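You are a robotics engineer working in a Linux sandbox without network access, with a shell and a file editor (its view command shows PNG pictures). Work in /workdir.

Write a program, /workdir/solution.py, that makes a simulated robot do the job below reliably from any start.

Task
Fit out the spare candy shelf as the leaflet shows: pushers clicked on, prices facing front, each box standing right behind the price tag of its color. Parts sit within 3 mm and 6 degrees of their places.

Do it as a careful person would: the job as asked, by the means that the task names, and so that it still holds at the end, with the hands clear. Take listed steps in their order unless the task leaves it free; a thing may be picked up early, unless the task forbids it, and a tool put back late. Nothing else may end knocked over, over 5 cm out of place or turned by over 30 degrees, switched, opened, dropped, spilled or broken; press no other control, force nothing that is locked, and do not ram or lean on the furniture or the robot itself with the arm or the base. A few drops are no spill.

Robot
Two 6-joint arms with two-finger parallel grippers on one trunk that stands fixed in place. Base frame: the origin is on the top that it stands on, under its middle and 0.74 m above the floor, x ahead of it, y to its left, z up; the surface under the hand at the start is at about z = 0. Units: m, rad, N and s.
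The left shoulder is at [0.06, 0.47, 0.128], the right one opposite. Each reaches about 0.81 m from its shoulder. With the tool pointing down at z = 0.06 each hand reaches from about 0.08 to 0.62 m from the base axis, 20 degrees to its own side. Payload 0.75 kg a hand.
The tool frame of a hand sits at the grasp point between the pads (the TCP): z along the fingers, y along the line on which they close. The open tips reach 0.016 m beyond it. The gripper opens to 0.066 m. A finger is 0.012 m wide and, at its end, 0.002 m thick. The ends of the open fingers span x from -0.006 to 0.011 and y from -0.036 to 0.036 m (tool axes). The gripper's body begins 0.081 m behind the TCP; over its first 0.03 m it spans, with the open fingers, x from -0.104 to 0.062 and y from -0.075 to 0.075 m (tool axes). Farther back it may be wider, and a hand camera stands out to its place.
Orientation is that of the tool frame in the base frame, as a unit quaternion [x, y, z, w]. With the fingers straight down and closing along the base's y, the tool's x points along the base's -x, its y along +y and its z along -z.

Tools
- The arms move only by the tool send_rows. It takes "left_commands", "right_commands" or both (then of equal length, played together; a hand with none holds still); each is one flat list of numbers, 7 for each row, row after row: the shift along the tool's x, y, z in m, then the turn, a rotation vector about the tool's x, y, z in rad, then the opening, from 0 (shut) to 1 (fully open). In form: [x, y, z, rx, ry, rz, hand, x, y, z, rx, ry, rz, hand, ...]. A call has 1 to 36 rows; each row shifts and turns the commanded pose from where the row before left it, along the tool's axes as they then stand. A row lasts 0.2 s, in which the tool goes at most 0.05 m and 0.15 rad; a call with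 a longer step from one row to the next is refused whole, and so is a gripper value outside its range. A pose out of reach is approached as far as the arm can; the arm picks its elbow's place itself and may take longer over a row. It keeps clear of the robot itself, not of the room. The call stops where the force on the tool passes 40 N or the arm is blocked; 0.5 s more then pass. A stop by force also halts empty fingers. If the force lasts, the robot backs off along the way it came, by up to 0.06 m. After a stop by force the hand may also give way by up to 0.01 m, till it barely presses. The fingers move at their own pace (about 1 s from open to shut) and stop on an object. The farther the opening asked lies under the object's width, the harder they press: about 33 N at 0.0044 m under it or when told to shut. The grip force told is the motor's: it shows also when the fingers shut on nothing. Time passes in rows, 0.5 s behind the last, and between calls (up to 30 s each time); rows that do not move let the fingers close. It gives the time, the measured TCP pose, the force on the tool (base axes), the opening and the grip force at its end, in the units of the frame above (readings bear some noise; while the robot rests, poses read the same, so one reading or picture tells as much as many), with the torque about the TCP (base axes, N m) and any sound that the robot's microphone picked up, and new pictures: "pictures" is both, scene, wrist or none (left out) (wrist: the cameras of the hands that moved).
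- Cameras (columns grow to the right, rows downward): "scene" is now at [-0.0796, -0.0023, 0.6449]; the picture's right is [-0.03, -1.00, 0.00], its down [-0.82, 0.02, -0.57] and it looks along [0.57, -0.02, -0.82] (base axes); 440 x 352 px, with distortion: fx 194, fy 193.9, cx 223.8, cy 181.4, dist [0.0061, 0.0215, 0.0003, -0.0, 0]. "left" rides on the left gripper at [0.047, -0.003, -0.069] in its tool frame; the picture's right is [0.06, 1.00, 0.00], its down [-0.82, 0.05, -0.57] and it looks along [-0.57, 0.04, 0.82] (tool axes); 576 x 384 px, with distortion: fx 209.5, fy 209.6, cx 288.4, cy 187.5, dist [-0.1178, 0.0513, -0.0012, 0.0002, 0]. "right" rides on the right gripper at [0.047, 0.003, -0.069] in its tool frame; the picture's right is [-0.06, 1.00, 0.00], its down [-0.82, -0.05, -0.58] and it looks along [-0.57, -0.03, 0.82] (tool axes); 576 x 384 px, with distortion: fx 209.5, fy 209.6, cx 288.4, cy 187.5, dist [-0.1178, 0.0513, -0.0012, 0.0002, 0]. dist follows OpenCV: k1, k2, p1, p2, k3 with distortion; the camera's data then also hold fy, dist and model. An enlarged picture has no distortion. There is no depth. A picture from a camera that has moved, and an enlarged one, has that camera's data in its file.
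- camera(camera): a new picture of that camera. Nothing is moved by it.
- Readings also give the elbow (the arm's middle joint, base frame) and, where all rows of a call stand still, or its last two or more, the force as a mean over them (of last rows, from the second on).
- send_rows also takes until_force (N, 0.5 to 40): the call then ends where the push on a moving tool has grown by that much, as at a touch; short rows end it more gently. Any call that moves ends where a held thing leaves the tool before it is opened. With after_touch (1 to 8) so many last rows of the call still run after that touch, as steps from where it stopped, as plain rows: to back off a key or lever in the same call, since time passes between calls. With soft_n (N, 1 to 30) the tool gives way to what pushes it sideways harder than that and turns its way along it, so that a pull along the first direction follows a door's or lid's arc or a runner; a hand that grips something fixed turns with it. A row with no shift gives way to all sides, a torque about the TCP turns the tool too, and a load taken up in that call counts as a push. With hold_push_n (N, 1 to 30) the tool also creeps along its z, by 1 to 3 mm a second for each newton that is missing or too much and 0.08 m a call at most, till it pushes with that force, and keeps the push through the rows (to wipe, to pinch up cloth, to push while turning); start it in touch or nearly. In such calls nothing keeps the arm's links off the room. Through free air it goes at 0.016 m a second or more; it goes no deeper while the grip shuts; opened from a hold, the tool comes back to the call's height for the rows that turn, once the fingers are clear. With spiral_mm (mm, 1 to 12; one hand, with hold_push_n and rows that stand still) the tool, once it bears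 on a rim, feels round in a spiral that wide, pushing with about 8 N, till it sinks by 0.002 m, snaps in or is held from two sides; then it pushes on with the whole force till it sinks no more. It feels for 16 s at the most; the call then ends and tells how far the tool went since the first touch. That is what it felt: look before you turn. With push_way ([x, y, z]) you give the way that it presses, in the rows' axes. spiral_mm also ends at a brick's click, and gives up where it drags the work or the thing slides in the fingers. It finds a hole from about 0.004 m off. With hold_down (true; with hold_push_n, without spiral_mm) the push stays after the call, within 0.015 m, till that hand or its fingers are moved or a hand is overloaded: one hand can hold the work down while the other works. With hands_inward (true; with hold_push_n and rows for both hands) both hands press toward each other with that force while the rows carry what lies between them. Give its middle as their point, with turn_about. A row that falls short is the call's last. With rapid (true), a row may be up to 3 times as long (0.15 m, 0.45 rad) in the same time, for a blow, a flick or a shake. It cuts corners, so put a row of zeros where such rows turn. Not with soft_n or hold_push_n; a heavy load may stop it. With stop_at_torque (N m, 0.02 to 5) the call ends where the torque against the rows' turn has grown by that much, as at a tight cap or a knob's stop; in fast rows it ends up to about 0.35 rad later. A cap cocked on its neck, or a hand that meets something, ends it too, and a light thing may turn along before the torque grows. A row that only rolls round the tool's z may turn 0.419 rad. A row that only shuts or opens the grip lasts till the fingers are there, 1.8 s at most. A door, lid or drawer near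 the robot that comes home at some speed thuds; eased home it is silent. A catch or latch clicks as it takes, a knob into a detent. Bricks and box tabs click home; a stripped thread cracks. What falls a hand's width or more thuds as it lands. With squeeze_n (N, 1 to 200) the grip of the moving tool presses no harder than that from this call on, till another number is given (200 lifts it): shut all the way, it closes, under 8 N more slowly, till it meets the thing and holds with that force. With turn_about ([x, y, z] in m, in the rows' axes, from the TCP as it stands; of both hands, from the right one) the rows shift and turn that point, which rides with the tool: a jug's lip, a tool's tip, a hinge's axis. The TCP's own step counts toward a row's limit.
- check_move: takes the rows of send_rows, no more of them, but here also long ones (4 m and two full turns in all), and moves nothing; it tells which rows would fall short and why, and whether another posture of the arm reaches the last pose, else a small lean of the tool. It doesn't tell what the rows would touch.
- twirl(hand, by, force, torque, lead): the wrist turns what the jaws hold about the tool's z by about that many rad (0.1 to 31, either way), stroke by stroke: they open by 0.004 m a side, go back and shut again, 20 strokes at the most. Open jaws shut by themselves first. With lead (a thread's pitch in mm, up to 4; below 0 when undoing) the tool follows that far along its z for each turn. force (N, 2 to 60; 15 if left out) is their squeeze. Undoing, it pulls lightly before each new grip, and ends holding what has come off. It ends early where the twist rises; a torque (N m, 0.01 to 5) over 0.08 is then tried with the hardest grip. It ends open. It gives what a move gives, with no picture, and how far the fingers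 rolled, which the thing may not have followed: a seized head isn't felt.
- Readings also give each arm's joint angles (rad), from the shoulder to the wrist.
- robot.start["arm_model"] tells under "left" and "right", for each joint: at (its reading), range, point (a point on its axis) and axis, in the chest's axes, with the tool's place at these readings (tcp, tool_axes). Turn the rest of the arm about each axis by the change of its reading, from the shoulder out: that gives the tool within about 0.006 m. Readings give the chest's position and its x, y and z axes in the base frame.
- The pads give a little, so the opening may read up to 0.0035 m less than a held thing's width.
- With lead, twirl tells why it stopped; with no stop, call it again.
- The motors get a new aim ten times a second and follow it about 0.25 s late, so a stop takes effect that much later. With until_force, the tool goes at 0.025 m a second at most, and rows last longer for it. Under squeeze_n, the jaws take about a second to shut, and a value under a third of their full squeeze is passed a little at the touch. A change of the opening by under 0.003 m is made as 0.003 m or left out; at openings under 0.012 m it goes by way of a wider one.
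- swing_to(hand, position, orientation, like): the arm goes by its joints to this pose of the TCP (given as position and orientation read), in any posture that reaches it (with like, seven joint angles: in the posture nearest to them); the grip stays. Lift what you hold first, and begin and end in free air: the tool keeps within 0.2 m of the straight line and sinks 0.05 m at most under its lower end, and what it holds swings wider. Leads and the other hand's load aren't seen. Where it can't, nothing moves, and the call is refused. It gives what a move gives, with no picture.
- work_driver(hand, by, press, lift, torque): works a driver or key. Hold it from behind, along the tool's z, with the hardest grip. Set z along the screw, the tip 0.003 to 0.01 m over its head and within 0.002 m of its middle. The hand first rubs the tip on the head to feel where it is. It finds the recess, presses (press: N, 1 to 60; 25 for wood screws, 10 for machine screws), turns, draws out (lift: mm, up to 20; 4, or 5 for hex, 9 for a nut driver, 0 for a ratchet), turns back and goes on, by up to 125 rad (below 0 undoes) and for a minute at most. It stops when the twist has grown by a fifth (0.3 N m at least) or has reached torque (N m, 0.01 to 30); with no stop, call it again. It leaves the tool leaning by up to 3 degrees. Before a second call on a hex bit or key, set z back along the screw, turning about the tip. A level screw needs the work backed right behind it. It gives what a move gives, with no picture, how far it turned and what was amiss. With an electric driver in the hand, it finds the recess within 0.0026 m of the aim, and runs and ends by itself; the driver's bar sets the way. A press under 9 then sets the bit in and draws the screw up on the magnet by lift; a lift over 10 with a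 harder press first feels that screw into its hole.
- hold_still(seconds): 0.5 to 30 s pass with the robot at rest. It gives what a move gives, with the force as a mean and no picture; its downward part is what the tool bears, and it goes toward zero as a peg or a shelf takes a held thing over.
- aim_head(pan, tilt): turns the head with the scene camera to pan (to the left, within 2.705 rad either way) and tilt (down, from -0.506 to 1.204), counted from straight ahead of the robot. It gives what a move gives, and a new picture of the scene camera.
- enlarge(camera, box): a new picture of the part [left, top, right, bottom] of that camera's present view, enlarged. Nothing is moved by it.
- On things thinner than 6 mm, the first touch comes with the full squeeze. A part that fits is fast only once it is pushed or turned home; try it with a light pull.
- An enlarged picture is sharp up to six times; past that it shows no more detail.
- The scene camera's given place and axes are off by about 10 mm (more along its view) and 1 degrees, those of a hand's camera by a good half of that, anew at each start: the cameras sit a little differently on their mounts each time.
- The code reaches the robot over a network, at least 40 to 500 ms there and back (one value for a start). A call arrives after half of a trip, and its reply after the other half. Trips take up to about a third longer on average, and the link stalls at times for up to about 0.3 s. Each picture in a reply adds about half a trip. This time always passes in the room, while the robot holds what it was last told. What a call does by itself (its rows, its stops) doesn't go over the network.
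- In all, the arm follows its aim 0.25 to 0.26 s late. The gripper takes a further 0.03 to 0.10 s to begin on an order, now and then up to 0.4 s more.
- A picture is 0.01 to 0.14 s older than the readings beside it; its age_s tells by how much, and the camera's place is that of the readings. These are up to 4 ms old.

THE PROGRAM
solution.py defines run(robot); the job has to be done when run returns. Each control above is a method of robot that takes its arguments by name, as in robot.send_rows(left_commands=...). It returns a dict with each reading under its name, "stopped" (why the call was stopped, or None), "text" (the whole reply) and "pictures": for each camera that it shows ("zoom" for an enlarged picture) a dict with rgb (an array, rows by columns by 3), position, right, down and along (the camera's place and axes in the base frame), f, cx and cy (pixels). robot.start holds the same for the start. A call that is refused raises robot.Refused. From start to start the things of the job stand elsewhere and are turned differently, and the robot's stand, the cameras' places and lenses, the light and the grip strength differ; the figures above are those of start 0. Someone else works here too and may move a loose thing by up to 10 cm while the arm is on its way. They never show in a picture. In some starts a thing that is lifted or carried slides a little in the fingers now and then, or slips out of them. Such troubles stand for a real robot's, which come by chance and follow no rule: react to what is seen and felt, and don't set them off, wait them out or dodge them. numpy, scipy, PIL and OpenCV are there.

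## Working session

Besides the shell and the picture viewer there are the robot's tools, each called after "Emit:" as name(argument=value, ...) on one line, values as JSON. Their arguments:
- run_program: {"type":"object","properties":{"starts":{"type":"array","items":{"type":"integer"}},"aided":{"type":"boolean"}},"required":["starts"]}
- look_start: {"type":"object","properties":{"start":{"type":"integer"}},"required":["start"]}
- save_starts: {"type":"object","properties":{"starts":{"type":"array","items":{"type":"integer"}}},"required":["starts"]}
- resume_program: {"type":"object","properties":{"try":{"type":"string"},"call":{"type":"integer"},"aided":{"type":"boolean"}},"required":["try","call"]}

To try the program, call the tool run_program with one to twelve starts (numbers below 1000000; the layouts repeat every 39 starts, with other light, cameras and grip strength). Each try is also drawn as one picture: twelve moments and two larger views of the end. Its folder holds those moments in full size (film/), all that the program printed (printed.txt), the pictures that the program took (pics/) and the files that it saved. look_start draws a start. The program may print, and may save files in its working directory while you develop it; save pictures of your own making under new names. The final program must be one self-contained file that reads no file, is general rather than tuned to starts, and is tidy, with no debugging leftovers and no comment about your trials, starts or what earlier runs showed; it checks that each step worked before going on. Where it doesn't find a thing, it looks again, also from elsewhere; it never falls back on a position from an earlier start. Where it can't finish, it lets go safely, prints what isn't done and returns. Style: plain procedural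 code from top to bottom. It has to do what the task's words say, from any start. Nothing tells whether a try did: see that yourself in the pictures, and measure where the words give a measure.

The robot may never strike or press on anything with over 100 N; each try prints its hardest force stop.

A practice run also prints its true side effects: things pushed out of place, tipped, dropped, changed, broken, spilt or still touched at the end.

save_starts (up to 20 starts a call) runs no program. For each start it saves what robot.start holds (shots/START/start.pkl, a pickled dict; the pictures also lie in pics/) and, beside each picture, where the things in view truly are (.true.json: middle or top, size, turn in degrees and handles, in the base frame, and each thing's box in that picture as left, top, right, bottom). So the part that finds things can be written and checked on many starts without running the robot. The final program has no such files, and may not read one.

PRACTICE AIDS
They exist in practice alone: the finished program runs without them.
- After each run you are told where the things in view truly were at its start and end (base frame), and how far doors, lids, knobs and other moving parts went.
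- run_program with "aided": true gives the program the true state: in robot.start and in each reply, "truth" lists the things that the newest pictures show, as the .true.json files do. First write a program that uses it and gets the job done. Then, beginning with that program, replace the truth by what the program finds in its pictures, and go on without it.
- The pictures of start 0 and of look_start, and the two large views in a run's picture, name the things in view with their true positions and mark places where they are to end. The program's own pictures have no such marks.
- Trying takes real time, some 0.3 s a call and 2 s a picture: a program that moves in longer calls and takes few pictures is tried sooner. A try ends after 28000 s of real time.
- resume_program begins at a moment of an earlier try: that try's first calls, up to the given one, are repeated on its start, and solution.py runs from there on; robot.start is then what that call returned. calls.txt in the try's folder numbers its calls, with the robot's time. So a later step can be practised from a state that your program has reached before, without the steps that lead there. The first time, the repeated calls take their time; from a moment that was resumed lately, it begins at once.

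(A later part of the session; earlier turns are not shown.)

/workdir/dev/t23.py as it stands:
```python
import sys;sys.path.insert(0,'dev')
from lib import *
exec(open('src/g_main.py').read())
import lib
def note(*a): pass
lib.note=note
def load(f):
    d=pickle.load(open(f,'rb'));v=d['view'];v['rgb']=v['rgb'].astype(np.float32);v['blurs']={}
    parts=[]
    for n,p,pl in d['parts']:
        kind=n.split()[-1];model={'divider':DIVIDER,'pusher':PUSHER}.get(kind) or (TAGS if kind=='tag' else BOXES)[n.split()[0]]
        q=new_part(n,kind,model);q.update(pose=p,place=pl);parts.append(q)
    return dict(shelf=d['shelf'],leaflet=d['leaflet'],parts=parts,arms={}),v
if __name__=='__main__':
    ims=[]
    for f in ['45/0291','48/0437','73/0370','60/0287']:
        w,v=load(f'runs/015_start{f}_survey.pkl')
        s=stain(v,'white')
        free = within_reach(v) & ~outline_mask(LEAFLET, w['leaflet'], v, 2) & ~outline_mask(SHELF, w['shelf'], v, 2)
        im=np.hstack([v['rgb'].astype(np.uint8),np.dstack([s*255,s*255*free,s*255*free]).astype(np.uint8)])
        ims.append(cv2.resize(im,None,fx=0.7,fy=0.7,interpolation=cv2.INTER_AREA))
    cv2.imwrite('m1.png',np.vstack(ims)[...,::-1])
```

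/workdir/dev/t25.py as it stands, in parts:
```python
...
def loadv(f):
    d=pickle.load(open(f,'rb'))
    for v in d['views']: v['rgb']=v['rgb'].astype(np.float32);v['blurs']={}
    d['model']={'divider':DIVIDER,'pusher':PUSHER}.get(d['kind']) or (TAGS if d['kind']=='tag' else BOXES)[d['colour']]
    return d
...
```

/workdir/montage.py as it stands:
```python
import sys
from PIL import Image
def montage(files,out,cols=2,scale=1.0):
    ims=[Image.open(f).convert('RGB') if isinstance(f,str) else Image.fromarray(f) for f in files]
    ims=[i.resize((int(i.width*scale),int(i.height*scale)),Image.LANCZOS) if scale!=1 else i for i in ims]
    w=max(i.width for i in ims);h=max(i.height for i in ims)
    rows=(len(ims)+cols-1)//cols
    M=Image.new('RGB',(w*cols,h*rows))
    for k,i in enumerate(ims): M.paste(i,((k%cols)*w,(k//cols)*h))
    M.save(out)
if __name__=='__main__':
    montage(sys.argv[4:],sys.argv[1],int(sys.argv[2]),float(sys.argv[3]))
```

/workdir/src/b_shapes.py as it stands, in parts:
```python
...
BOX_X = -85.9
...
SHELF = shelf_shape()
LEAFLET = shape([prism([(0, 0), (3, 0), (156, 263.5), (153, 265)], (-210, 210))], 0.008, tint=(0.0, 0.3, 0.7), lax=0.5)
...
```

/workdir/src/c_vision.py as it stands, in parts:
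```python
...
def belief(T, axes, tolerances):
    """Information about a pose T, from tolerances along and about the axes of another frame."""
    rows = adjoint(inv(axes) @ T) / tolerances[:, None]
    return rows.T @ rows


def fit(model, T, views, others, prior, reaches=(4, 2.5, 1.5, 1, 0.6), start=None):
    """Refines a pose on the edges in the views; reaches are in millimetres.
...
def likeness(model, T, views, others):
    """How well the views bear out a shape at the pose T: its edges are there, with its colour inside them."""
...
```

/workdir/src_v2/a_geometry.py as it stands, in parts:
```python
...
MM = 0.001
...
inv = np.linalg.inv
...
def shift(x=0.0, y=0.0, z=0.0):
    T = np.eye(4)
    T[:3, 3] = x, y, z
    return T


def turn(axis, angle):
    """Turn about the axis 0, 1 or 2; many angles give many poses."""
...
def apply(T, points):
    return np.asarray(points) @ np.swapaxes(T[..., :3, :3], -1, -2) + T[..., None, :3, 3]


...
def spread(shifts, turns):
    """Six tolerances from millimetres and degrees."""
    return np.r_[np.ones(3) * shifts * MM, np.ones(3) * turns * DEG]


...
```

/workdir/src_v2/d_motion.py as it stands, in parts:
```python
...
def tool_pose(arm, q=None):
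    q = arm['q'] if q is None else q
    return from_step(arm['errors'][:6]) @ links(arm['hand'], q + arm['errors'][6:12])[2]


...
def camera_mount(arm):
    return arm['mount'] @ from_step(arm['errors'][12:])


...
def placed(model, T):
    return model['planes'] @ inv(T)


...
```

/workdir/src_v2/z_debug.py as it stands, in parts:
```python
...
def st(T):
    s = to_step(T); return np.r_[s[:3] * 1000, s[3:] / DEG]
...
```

View /tmp/ends.png

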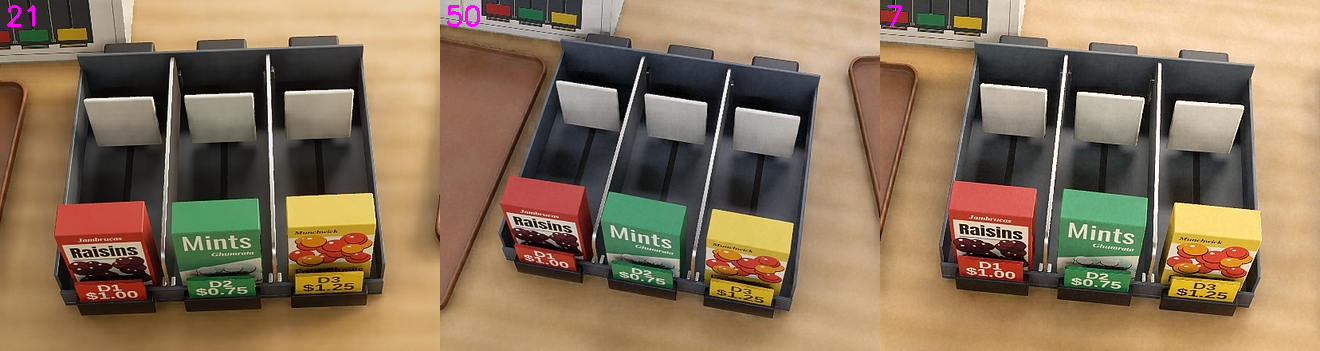

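```bash
cd /workdir && awk '/PLAN green box/,/PLAN yellow box/' runs/016_start7/log.txt | cut -c1-170 | head -150; grep -E "done|stock" runs/016_start21/log.txt | tail -22 | cut -c1-150
```

```text
PLAN green box 2.2 [('right', 44)] 808.3
   0623_take green box like 0.87 moved [1.7 1.7 1.9 0.  0.1 0.5] 813.7
   0625_take green box like 0.88 moved [ 0.3 -0.1  0.2 -0.  -0.  -0. ] 816.0
   closed 0.0249 [-0.6  0.3  0.4  0.1 -0.3 -0.1]
    shelf 0.70 [-0.  0.  0.]
    view scene 0.76 [-0.5  0.3  0.5 -0.1 -0.  -0. ]
    view left 0.79 [-0.2 -0.8  0.   0.   0.2  0.1]
    view right 0.76 [-0.3  0.   0.1  0.1 -0.  -0.1]
   0635_grip green box like 0.50 moved [ 0.5  0.5  5.5 -0.5  1.6  0.2] 833.9
    shelf 0.71 [-0. -0. -0.]
    view scene 0.77 [-0.1  0.3  0.3 -0.1 -0.  -0. ]
    view left 0.78 [-0.5 -0.7  0.1  0.1  0.1  0.1]
    view right 0.78 [ 0.1 -0.  -0.4  0.1  0.   0. ]
   0644_grip green box like 0.56 moved [-0.3  0.3 -0.   0.3 -0.1  0.4] 844.0
     lower [ 1.2  0.7  0.3 -0.5 -0.4] z 29.2 [1.2 1.2 2. ] 
     lower [-0.9 -0.   0.1 -0.4 -0.3] z 26.9 [1.5 2.1 1.6] 
     lower [-0.7 -0.4 -0.  -0.4 -0.3] z 25.3 [-1.4 -2.3  0.4] 
     lower [ 0.6 -0.8 -0.2 -0.3 -0.4] z 22.9 [-2.2 -3.3 -0.1] 
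     lower [ 0.5 -0.9 -0.4 -0.3 -0.5] z 21.1 [-2.5 -6.1 -0.8] 
     lower [ 1.   0.4 -0.2 -0.3 -0.4] z 20.0 [-1.  -3.9 -0.2] 
     lower [-2.2  2.  -0.   0.  -0.5] z 19.5 [1.  1.  1.1] 
     lower [ 0.9  0.3 -0.1  0.  -0.6] z 18.3 [0.9 2.9 1.4] 
     lower [-0.4 -0.5 -0.2  0.1 -0.5] z 16.1 [1.7 2.9 1.4] 
     lower [ 0.6 -0.1 -0.   0.  -0.5] z 14.8 [1.9 2.2 1.5] 
     lower [ 0.3  0.5  0.2 -0.  -0.5] z 13.4 [1.5 1.8 1.7] 
     lower [-0.2 -0.3  0.1 -0.  -0.5] z 10.7 [1.7 1.7 1.7] 
     lower [-0.3 -0.2  0.2 -0.1 -0.5] z 8.3 [1.4 1.  2.2] 
     lower [-0.1 -0.7 -0.1  0.  -0.5] z 5.3 [-0.1 -2.   1.2] 
    shelf 0.69 [0. 0. 0.]
    view scene 0.74 [-0.1  0.3  0.3 -0.1  0.  -0. ]
    view left 0.81 [-0.5 -0.7  0.1  0.   0.1  0.1]
    view right 0.85 [ 0.1 -0.5  0.9  0.1 -0.   0. ]
   0663_grip green box like 0.62 moved [ 0.   0.2  0.5 -0.2  0.2 -0.1] 864.3
   NOT IN [-1.6 -1.6 -0.1 -0.4  0.3 -0.5]
    shelf 0.70 [-0. -0.  0.]
    view scene 0.75 [-0.3  0.3  0.4 -0.1  0.  -0. ]
    view left 0.82 [ 1.  -1.  -0.1  0.   0.   0.1]
    view right 0.80 [-0.1 -0.7  0.5  0.2  0.2  0.1]
   0669_grip green box like 0.59 moved [-0.2  0.1 -0.5 -1.  -0.2 -0.2] 867.5
     lower [-0.3  1.1  0.   1.3 -0.1] z 11.0 [2.  5.4 0.7] 
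     lower [-0.2  0.5  0.   1.3 -0.2] z 9.0 [2.5 6.  0.2] 
     lower [ 0.1 -0.3  0.   1.3 -0.2] z 7.4 [2.3 5.4 0.1] 
     lower [-0.1 -0.8  0.1  1.3 -0.2] z 5.1 [2.4 5.7 1. ] 
    shelf 0.69 [-0. -0. -0.]
    view scene 0.75 [ 0.2  0.3  0.1 -0.1 -0.  -0. ]
    view left 0.80 [ 0.9 -1.  -0.1  0.   0.   0.2]
    view right 0.81 [-0.2 -0.5  0.6  0.1 -0.1 -0. ]
   0678_grip green box like 0.59 moved [ 0.1 -0.3  0.2 -0.1 -0.  -0.1] 874.3
   NOT IN [-0.4 -1.9 -0.2 -0.1  1.5 -0. ]
    shelf 0.70 [0. 0. 0.]
    view scene 0.75 [-0.1  0.3  0.2 -0.1 -0.  -0. ]
    view left 0.79 [-0.5 -0.6  0.1  0.1  0.1  0.1]
    view right 0.80 [-0.1 -0.   0.   0.2  0.1  0.1]
   0683_grip green box like 0.59 moved [ 0.2 -0.2  0.3  1.2  0.3  0.4] 876.1
     lower [ 0.8  0.3 -0.1  0.2 -0.4] z 9.2 [2.7 4.2 0.8] 
     lower [-0.1 -0.  -0.1  0.2 -0.5] z 7.3 [3.  4.2 0.6] 
     lower [-0.1  0.2  0.   0.2 -0.5] z 5.6 [2.5 3.6 0.9] 
    shelf 0.69 [-0. -0. -0.]
    view scene 0.75 [-0.1  0.3  0.3 -0.1  0.  -0. ]
    view left 0.81 [ 0.8 -0.9 -0.1  0.   0.   0.2]
    view right 0.86 [-0.3 -0.6  0.7  0.1 -0.   0. ]
   0691_grip green box like 0.59 moved [-0.1  0.2 -0.5 -1.  -0.3 -0.3] 881.6
   NOT IN [-2.8 -0.1  1.   0.   1.4 -0.2]
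    shelf 0.70 [-0.  0.  0.]
    view scene 0.75 [-0.4  0.3  0.6 -0.1  0.  -0. ]
    view left 0.81 [ 0.9 -0.9 -0.1  0.   0.   0.1]
    view right 0.78 [-0.3 -0.8  1.2  0.1  0.   0.1]
   0696_grip green box like 0.59 moved [-0.1  0.2  0.   0.1  0.   0.1] 883.5
     lower [ 1.2  1.2  0.2  1.2 -0.2] z 10.8 [2.1 5.8 0.1] 
     lower [ 0.4 -0.1  0.   1.3 -0.2] z 8.7 [ 4.   6.3 -0.2] 
     lower [ 0.5 -0.3  0.1  1.3 -0.2] z 6.6 [ 4.   6.1 -0.1] 
     lower [ 0.3 -0.6  0.1  1.3 -0.3] z 5.0 [3.3 4.5 0.8] 
    shelf 0.69 [-0. -0. -0.]
    view scene 0.75 [-0.2  0.2  0.2 -0.1  0.  -0. ]
    view left 0.80 [ 0.9 -0.9 -0.1  0.   0.   0.2]
    view right 0.80 [-0.1 -0.4  0.6  0.2 -0.  -0.1]
   0705_grip green box like 0.59 moved [ 0.1 -0.1  0.1 -0.2 -0.  -0.2] 890.4
    shelf 0.70 [-0.  0.  0.]
    view scene 0.77 [-0.1  0.3  0.4 -0.1  0.  -0. ]
    view left 0.80 [-0.6 -0.6  0.1  0.   0.1  0.1]
    view right 0.85 [-0.2 -0.2 -0.1 -0.  -0.1  0. ]
   0712_done green box like 0.78 off [ 3.  -0.3 -0.   0.   0.  -0.4] 896.5
   ASTRAY green box
    shelf 0.70 [ 0. -0. -0.]
   0717_stock divider like 0.89 off [-0.   0.1 -0.3 -0.1  0.7  0. ] 908.4
   0717_stock divider like 0.90 off [-0.  -0.  -0.5 -0.1  0.6 -0. ] 908.4
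   0717_stock red price tag like 0.76 off [-0.1  0.3  0.   0.2  0.2 -0. ] 908.4
   0717_stock green price tag like 0.87 off [-0.  -0.4  0.  -0.2  0.7  0. ] 908.4
   0717_stock yellow price tag like 0.83 off [-0.1 -0.5  0.2  0.1  0.2  0. ] 908.4
   0717_stock red box like 0.84 off [ 0.8  0.7  0.   0.   0.  -0.4] 908.4
PLAN green box 2.3 [('right', 45)] 908.4
   0726_take green box like 0.85 moved [-0.5 -0.1 -0.6  0.1 -0.   0.1] 915.1
   0729_take green box like 0.83 moved [ 0.1 -0.1 -0.3  0.   0.  -0.1] 918.7
   closed 0.0246 [-0.5  0.  -0.4  0.  -0.1  0. ]
    shelf 0.70 [-0.  0.  0.]
    view scene 0.76 [-0.3  0.4  0.9 -0.2 -0.  -0.1]
    view left 0.78 [ 0.2 -1.2  0.3 -0.1  0.1  0.1]
    view right 0.75 [-0.1  0.1 -0.3  0.  -0.1 -0.2]
   0740_grip green box like 0.54 moved [ 0.1  0.6 -1.   1.2 -0.1 -0.4] 934.0
    shelf 0.71 [-0. -0. -0.]
    view scene 0.76 [-0.1  0.3  0.2 -0.1 -0.  -0. ]
    view left 0.84 [ 0.  -1.2  0.4 -0.   0.1  0.1]
    view right 0.81 [ 0.1 -0.  -0.4  0.1  0.1 -0.1]
   0748_grip green box like 0.59 moved [ 0.1  0.3  0.5 -1.   0.2  0.4] 942.2
     lower [-0.5  0.3  0.2  1.3 -0.7] z 29.4 [0.2 1.3 2.3] 
     lower [-0.6  0.1  0.   1.3 -0.7] z 26.9 [-0.5 -0.3  1.1] 
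     lower [-0.3 -0.5 -0.3  1.4 -0.7] z 24.0 [-1.9 -2.   0.5] 
     lower [ 0.2  0.2 -0.2  1.4 -0.7] z 23.7 [-1.7 -2.   0.9] 
     lower [-0.  -0.1 -0.4  1.5 -0.7] z 20.8 [-2.9 -4.3 -0.3] 
     lower [ 0.2 -0.3 -0.6  1.6 -0.7] z 18.8 [-3.7 -6.9 -1.5] 
     lower [ 0.9  0.  -0.7  1.6 -0.7] z 17.5 [-3.4 -7.9 -1.4] 
     lower [ 1.5  1.2 -0.4  1.5 -0.8] z 17.2 [2.6 3.7 0.2] 
     lower [-0.3  0.8 -0.6  1.5 -0.8] z 15.6 [3.6 5.3 0.4] 
     lower [-0.2 -0.2 -0.7  1.5 -0.8] z 13.5 [3.6 6.6 0.4] 
     lower [-0.4 -1.4 -0.7  1.6 -0.8] z 9.8 [3.9 6.4 0.1] 
     lower [ 0.2  0.1 -0.3  1.4 -0.8] z 8.6 [3.1 4.3 0.8] 
     lower [-0.1 -0.6 -0.3  1.4 -0.8] z 5.9 [2.9 4.2 0.5] 
     lower [-0.1 -0.5 -0.2  1.4 -0.9] z 5.6 [2.7 4.1 0.8] 
    shelf 0.69 [ 0. -0.  0.]
    view scene 0.74 [ 0.   0.3  0.3 -0.1 -0.  -0. ]
    view left 0.78 [ 1.3 -1.3  0.3 -0.  -0.   0.1]
    view right 0.86 [-0.1 -0.6  1.   0.1 -0.   0.1]
   0767_grip green box like 0.58 moved [-0.2  0.2  0.6 -1.3  0.3 -0. ] 962.6
   NOT IN [-1.2 -2.2 -0.  -0.9  2.5 -0.7]
    shelf 0.70 [0. 0. 0.]
    view scene 0.75 [-0.1  0.3  0.3 -0.1  0.  -0. ]
    view left 0.80 [ 1.2 -1.4  0.3 -0.  -0.   0.1]
    view right 0.86 [-0.2 -0.3  0.6  0.2  0.1  0. ]
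   0772_grip green box like 0.58 moved [ 0.1 -0.1 -0.1  0.1 -0.1 -0.1] 964.4
     lower [ 0.3  0.1 -1.   2.4 -0.6] z 9.7 [-3.6 -7.6 -1.1] 
     lower [-0.   1.7 -0.6  2.4 -0.7] z 8.3 [ 3.   4.7 -0.1] 
     lower [-0.4  0.4 -0.8  2.5 -0.8] z 5.7 [ 2.7  6.2 -0.1] 
    shelf 0.70 [-0. -0. -0.]
    view scene 0.75 [ 0.   0.4  0.2 -0.1  0.  -0. ]
    view left 0.77 [-0.2 -1.1  0.5 -0.   0.   0.1]
    view right 0.88 [-0.4 -0.5  1.   0.1 -0.   0.1]
   0780_grip green box like 0.57 moved [ 0.  -0.4  0.3  1.   0.2  0.4] 969.9
   NOT IN [ 1.9 -2.3  0.3 -1.5  1.3 -1. ]
    shelf 0.70 [-0. -0. -0.]
    view scene 0.75 [ 0.1  0.3  0.1 -0.1  0.  -0. ]
    view left 0.83 [-0.3 -1.2  0.4  0.   0.1  0.1]
    view right 0.77 [-0.2 -0.4  0.7  0.1 -0.1  0. ]
   0785_grip green box like 0.60 moved [-0.2  0.1 -0.2  0.  -0.1 -0.1] 971.9
     lower [ 0.5  1.  -1.2  1.2 -1. ] z 11.3 [2.4 5.3 0.1] 
     lower [ 0.3  0.4 -1.3  1.2 -1. ] z 9.4 [2.4 6.  0.1] 
     lower [-0.1 -0.4 -1.3  1.2 -0.9] z 7.9 [2.1 5.5 0.1] 
     lower [-0.2 -0.2 -1.2  1.2 -1. ] z 5.4 [2.1 5.4 0.4] 
    shelf 0.70 [ 0.  0. -0.]
    view scene 0.75 [ 0.1  0.3  0.1 -0.1  0.  -0. ]
    view left 0.81 [-0.3 -1.2  0.5  0.   0.1  0.1]
   0678_stock divider like 0.88 off [-0.  -0.1 -0.8  0.   0.9  0. ] 1106.3
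   0678_stock red price tag like 0.83 off [-0.1  0.5  0.4 -0.7  0.3  0. ] 1106.3
   0678_stock green price tag like 0.86 off [ 0.1 -0.6  0.1  0.3  0.8  0. ] 1106.3
   0678_stock yellow price tag like 0.87 off [ 0.1  0.3  0.1 -0.2  1.1  0. ] 1106.3
   0678_stock red box like 0.80 off [2.8 0.3 0.  0.  0.  1. ] 1106.3
   0748_done green box like 0.71 off [ 1.1 -0.1 -0.  -0.   0.   1. ] 1194.8
   0752_stock divider like 0.85 off [-0.   0.1 -0.5 -0.  -0.2  0. ] 1207.2
   0752_stock divider like 0.89 off [-0.  -0.1 -0.8  0.   0.8  0.1] 1207.2
   0752_stock red price tag like 0.82 off [-0.2  0.6  0.3 -0.3  0.  -0. ] 1207.2
   0752_stock green price tag like 0.86 off [ 0.1 -0.7  0.   0.3  0.6  0. ] 1207.2
   0752_stock yellow price tag like 0.87 off [ 0.1  0.4  0.1 -0.2  1.1 -0. ] 1207.2
   0752_stock red box like 0.80 off [2.8 0.3 0.  0.  0.  1.2] 1207.2
   0752_stock green box like 0.81 off [ 1.4 -0.3 -0.  -0.   0.   0.8] 1207.2
   0829_done yellow box like 0.48 off [ 1.3 -0.3  2.  -0.4  0.8  1.6] 1301.8
   0834_stock divider like 0.83 off [-0.   0.1 -0.4 -0.  -0.2  0. ] 1315.6
   0834_stock divider like 0.87 off [-0.  -0.1 -0.8  0.   0.8  0. ] 1315.6
   0834_stock red price tag like 0.82 off [-0.2  0.6  0.3 -0.3  0.1 -0. ] 1315.6
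   0834_stock green price tag like 0.87 off [ 0.1 -0.6 -0.   0.3  0.4 -0. ] 1315.6
   0834_stock yellow price tag like 0.87 off [ 0.   0.3  0.  -0.2  0.6  0. ] 1315.6
   0834_stock red box like 0.81 off [2.8 0.3 0.  0.  0.  1.2] 1315.6
   0834_stock green box like 0.80 off [ 1.4 -0.3 -0.  -0.   0.   0.9] 1315.6
   0834_stock yellow box like 0.74 off [ 2.7 -0.8  0.  -0.   0.   0.7] 1315.6
```

```bash
cd /workdir && cat dev/t25.py dev/lib.py | head -60; python3 montage.py /tmp/m.png 1 1 runs/016_start7/0663_grip.jpg runs/016_start7/0705_grip.jpg runs/016_start7/0712_done.jpg
```

```text
from t23 import *
import glob
def loadv(f):
    d=pickle.load(open(f,'rb'))
    for v in d['views']: v['rgb']=v['rgb'].astype(np.float32);v['blurs']={}
    d['model']={'divider':DIVIDER,'pusher':PUSHER}.get(d['kind']) or (TAGS if d['kind']=='tag' else BOXES)[d['colour']]
    return d
if __name__=='__main__':
    rows=[]
    for run in ('015_start31','015_start50'):
        best={}
        for f in sorted(glob.glob(f'runs/{run}/*_grip.pkl')):
            d=loadv(f)
            if d['kind'] not in('tag','box'):continue
            m=d['model'];lo,hi=m['corners'].min(0),m['corners'].max(0)
            for v in d['views']:
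              for T in (d['T'],d['T']@turn(2,np.pi))[:1+(d['kind']=='box')]:
                g=np.array([(lo[0],y,z) for z in np.linspace(hi[2],0,200) for y in np.linspace(hi[1],lo[1],200)])
                P=apply(T,g);eye=v['T'][:3,3];c=unit(P.mean(0)-eye)@T[:3,0]
                s=c*(~behind_balls(v['balls'],eye,P[::97])).mean()**2
                k=d['kind'],d['colour']
                if s>best.get(k,(0,))[0]:best[k]=s,sample(v['rgb'],pixels(v,P).reshape(200,200,2))
        rows.append(np.hstack([best[k][1] for k in sorted(best)]))
    w,v=load(sorted(glob.glob('runs/015_start31/*_survey.pkl'))[-1]);r=[]
    for p in sorted(w['parts'][5:],key=lambda p:(p['kind'],p['model']['colour'])):
        m=p['model'];lo,hi=m['corners'].min(0),m['corners'].max(0)
        g=np.array([(lo[0],y,z) for z in np.linspace(hi[2],0,200) for y in np.linspace(hi[1],lo[1],200)])
        r.append(sample(v['rgb'],pixels(v,apply(p['pose'],g)).reshape(200,200,2)))
    cv2.imwrite('m1.png',np.vstack(rows+[np.hstack(r)])[...,::-1])
import glob as _g
for _f in sorted(_g.glob('/workdir/src/[a-f]_*.py')): exec(compile(open(_f).read(),_f,'exec'))
import pickle,json,time
from montage import montage
np.set_printoptions(precision=2,suppress=True,linewidth=200)
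def draw(model,T,view,others=(),img=None,scale=1.5):
    if img is None: img=cv2.resize(view['rgb'].astype(np.uint8),None,fx=scale,fy=scale,interpolation=cv2.INTER_CUBIC)
    e=seen_edges(model,T,view,others)
    if len(e['uv'])<2: return img
    off,q=find_edges(model,view,e,2)
    for uv,o,qq in zip(e['uv'],off,q):
        c=(0,255,0) if qq>0.3 and abs(o)<1 else (255,255,0) if qq>0.3 else (255,0,255)
        cv2.circle(img,tuple(np.round(((uv+0.5)*scale-0.5)*16).astype(int).tolist()),14,c,-1,cv2.LINE_AA,4)
    return img
def st(T): s=to_step(T);return np.r_[s[:3]*1000,s[3:]/DEG]
NOB=np.zeros((0,4))
```

View /tmp/m.png

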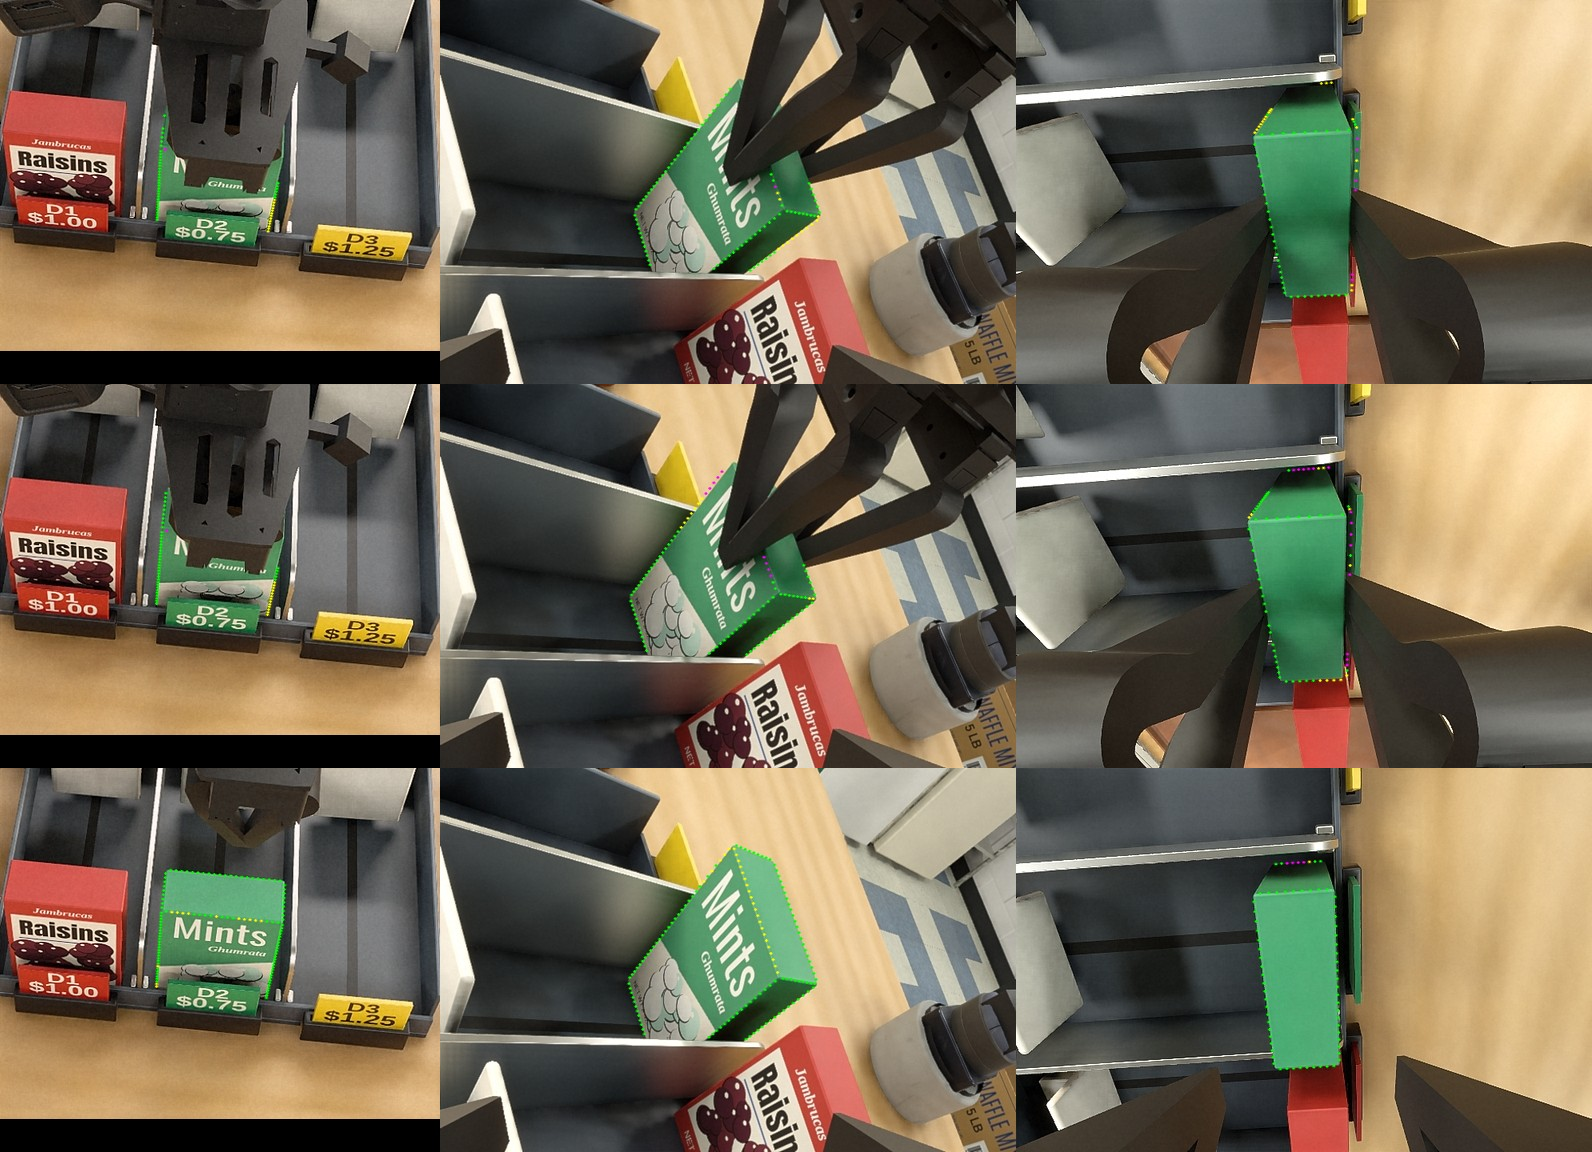

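```bash
cd /workdir && cat > dev/t30.py <<'E'
import sys; sys.path[:0]=['dev','.']
from t25 import *
for d in sorted(glob.glob(f'runs/{sys.argv[1]}_start*')):
    fs=sorted(glob.glob(d+'/*_grip.pkl')+glob.glob(d+'/*_done.pkl'))
    for a,b in zip(fs,fs[1:]):
        if 'done' in b:
            A,B=loadv(a),loadv(b)
            if B['kind']!='box':continue
            y={'red':81,'green':0,'yellow':-81}[B['colour']]
            seat=B['shelf']@shift(BOX_X*MM,y*MM,0.005)
            arm=[x for x in A['arms'].values() if x['holds']][0]
            f=lambda T: st(inv(seat)@(T if (inv(seat)@T)[0,0]>0 else T@turn(2,np.pi)))
            print(b[5:],B['colour'],f(A['T']),'->',f(B['T'])[[0,1,2,5]], 'tool z in shelf',(inv(seat)@tool_pose(arm))[:3,2])
E
python3 dev/t30.py 016; for s in 21 50 7; do grep "stock.*box" runs/016_start$s/log.txt | tail -3; done
```

```text
016_start21/0673_done.pkl red [ 0.67 -0.66 -0.66  0.36  0.77  0.47] -> [2.36 0.3  0.   0.57] tool z in shelf [ 0.    0.51 -0.86]
016_start21/0748_done.pkl green [-0.72 -0.56 -0.33 -0.45  2.07  0.86] -> [ 1.06 -0.12 -0.    1.02] tool z in shelf [-0.03  0.25 -0.97]
016_start21/0829_done.pkl yellow [ 0.53 -0.23  2.04 -0.37  0.8   0.7 ] -> [ 0.67 -0.56  2.04  1.65] tool z in shelf [-0.01 -0.02 -1.  ]
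016_start50/0692_done.pkl red [ 0.05 -0.6  -0.29 -0.21  1.06  0.9 ] -> [ 0.88 -0.15 -0.    1.12] tool z in shelf [-0.02  0.49 -0.87]
016_start50/0755_done.pkl green [-0.9   0.31  0.1  -0.07  1.74 -1.48] -> [ 0.14  0.39  0.01 -1.41] tool z in shelf [-0.02  0.   -1.  ]
016_start50/0835_done.pkl yellow [ 0.3  -0.31 -0.27 -0.17  0.53 -0.71] -> [ 0.61 -0.15 -0.   -0.71] tool z in shelf [-0.01 -0.01 -1.  ]
016_start7/0609_done.pkl red [-0.18 -0.4   0.12 -0.37  0.03 -1.42] -> [ 0.43  0.39 -0.   -0.45] tool z in shelf [-0.    0.25 -0.97]
016_start7/0712_done.pkl green [ 0.03 -0.4  -0.06  0.22  1.43 -0.11] -> [ 3.02 -0.27 -0.01 -0.43] tool z in shelf [-0.    0.04 -1.  ]
016_start7/0801_done.pkl green [ 0.04 -0.34  0.33 -1.3   1.18 -1.02] -> [ 1.77  0.27 -0.01 -1.31] tool z in shelf [-0.02 -0.01 -1.  ]
016_start7/0909_done.pkl yellow [-1.1   0.18 -0.3  -0.   -0.43 -0.58] -> [-0.74 -0.2   0.01 -0.53] tool z in shelf [-0.   -0.01 -1.  ]
   0834_stock red box like 0.81 off [2.8 0.3 0.  0.  0.  1.2] 1315.6
   0834_stock green box like 0.80 off [ 1.4 -0.3 -0.  -0.   0.   0.9] 1315.6
   0834_stock yellow box like 0.74 off [ 2.7 -0.8  0.  -0.   0.   0.7] 1315.6
   0839_stock red box like 0.83 off [ 0.9 -0.   0.   0.   0.   1.4] 1381.8
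   0839_stock green box like 0.78 off [ 0.1  0.3 -0.  -0.  -0.  -1.7] 1381.8
   0839_stock yellow box like 0.74 off [ 0.5 -0.2  0.  -0.  -0.  -0.7] 1381.8
   0914_stock red box like 0.84 off [ 0.8  0.7  0.   0.   0.  -0.5] 1101.9
   0914_stock green box like 0.76 off [ 2.1  0.4  0.  -0.   0.  -1.2] 1101.9
   0914_stock yellow box like 0.70 off [-0.5 -0.1 -0.  -0.   0.  -0.5] 1101.9
```

```bash
cd /workdir && cat dev/t23.py | head -20; cat > dev/t31.py <<'E'
import sys; sys.path[:0]=['dev','.']
from t25 import *
def fitted(shelf,parts,w):
    model=dict(SHELF)
    for part in parts:
        T, m = inv(shelf) @ part['pose'], part['model']
        more = dict(m, points=apply(T, m['points']), planes=placed(m, T), sign=0 * m['sign'], weight=w * m['weight'],
                    **{key: m[key] @ T[:3, :3].T for key in ('along', 'upper', 'lower')})
        for key in ('points','along','upper','lower','rounding','sign','weight','creased','top','planes'):
            model[key]=np.concatenate([model[key],more[key]])
    return model
res={}
for d in sorted(glob.glob(f'runs/{sys.argv[1]}_start*')):
    for f in sorted(glob.glob(d+'/*_grip.pkl')+glob.glob(d+'/*_survey.pkl')):
        if 'survey' in f: w,_=load(f); continue
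        A=loadv(f)
        if len(A['views'])<3: continue
        shelf=A['shelf']
        fixed=[dict(p,pose=shelf@inv(w['shelf'])@p['pose']) for p in w['parts'] if p['place'] and p['kind']!='box']
        loose=np.concatenate([placed(A['model'],A['T']),placed(LEAFLET,w['leaflet'])]+[placed(p['model'],shelf@inv(w['shelf'])@p['pose']) for p in w['parts'] if p['place'] and p['kind']=='box'])
        arm=[x for x in A['arms'].values() if x['holds']][0]
        mid=apply(A['T'],[A['model']['middle']])[0]
        prior=belief(shelf,shift(*mid),spread(2,0.4))
        out=[]
        for wt in (0,0.15,0.4):
            M=fitted(shelf,fixed,wt);vs=[]
            for v,c in zip(A['views'],('scene','left','right')):
                v=dict(v)
                if c!='scene': v['T']=tool_pose(A['arms'][c])@camera_mount(A['arms'][c])
                T,share,_=fit(M,shelf,[v],loose,prior,(3,2,1.2,0.8,0.6))
                v['T']=shelf@inv(T)@v['T'];vs.append(v)
            T,share,_=fit(A['model'],A['T'],vs,A['others'],belief(A['T'],tool_pose(arm),spread(3,3)),(2,1.2,0.8,0.6))
            out+=[share,likeness(A['model'],T,vs,A['others'])]
        res.setdefault((d[5:],A['kind']),[]).append(out)
for k,v in res.items(): print(k,len(v),np.mean(v,0).round(3).tolist())
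E
python3 dev/t31.py 016
```

```text
import sys;sys.path.insert(0,'dev')
from lib import *
exec(open('src/g_main.py').read())
import lib
def note(*a): pass
lib.note=note
def load(f):
    d=pickle.load(open(f,'rb'));v=d['view'];v['rgb']=v['rgb'].astype(np.float32);v['blurs']={}
    parts=[]
    for n,p,pl in d['parts']:
        kind=n.split()[-1];model={'divider':DIVIDER,'pusher':PUSHER}.get(kind) or (TAGS if kind=='tag' else BOXES)[n.split()[0]]
        q=new_part(n,kind,model);q.update(pose=p,place=pl);parts.append(q)
    return dict(shelf=d['shelf'],leaflet=d['leaflet'],parts=parts,arms={}),v
if __name__=='__main__':
    ims=[]
    for f in ['45/0291','48/0437','73/0370','60/0287']:
        w,v=load(f'runs/015_start{f}_survey.pkl')
        s=stain(v,'white')
        free = within_reach(v) & ~outline_mask(LEAFLET, w['leaflet'], v, 2) & ~outline_mask(SHELF, w['shelf'], v, 2)
        im=np.hstack([v['rgb'].astype(np.uint8),np.dstack([s*255,s*255*free,s*255*free]).astype(np.uint8)])
('016_start21', 'divider') 6 [0.576, 0.571, 0.578, 0.572, 0.579, 0.573]
('016_start21', 'pusher') 7 [0.726, 0.676, 0.731, 0.677, 0.726, 0.673]
('016_start21', 'tag') 9 [0.79, 0.81, 0.793, 0.811, 0.801, 0.81]
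('016_start21', 'box') 15 [0.673, 0.622, 0.703, 0.647, 0.685, 0.635]
('016_start50', 'divider') 6 [0.541, 0.558, 0.541, 0.557, 0.541, 0.557]
('016_start50', 'pusher') 6 [0.655, 0.605, 0.677, 0.625, 0.682, 0.627]
('016_start50', 'tag') 11 [0.769, 0.797, 0.773, 0.797, 0.781, 0.801]
('016_start50', 'box') 13 [0.646, 0.621, 0.648, 0.62, 0.636, 0.612]
('016_start7', 'divider') 6 [0.606, 0.612, 0.605, 0.613, 0.605, 0.613]
('016_start7', 'pusher') 6 [0.709, 0.693, 0.733, 0.709, 0.738, 0.712]
('016_start7', 'tag') 10 [0.88, 0.873, 0.885, 0.876, 0.891, 0.878]
('016_start7', 'box') 30 [0.667, 0.599, 0.674, 0.604, 0.672, 0.603]
```

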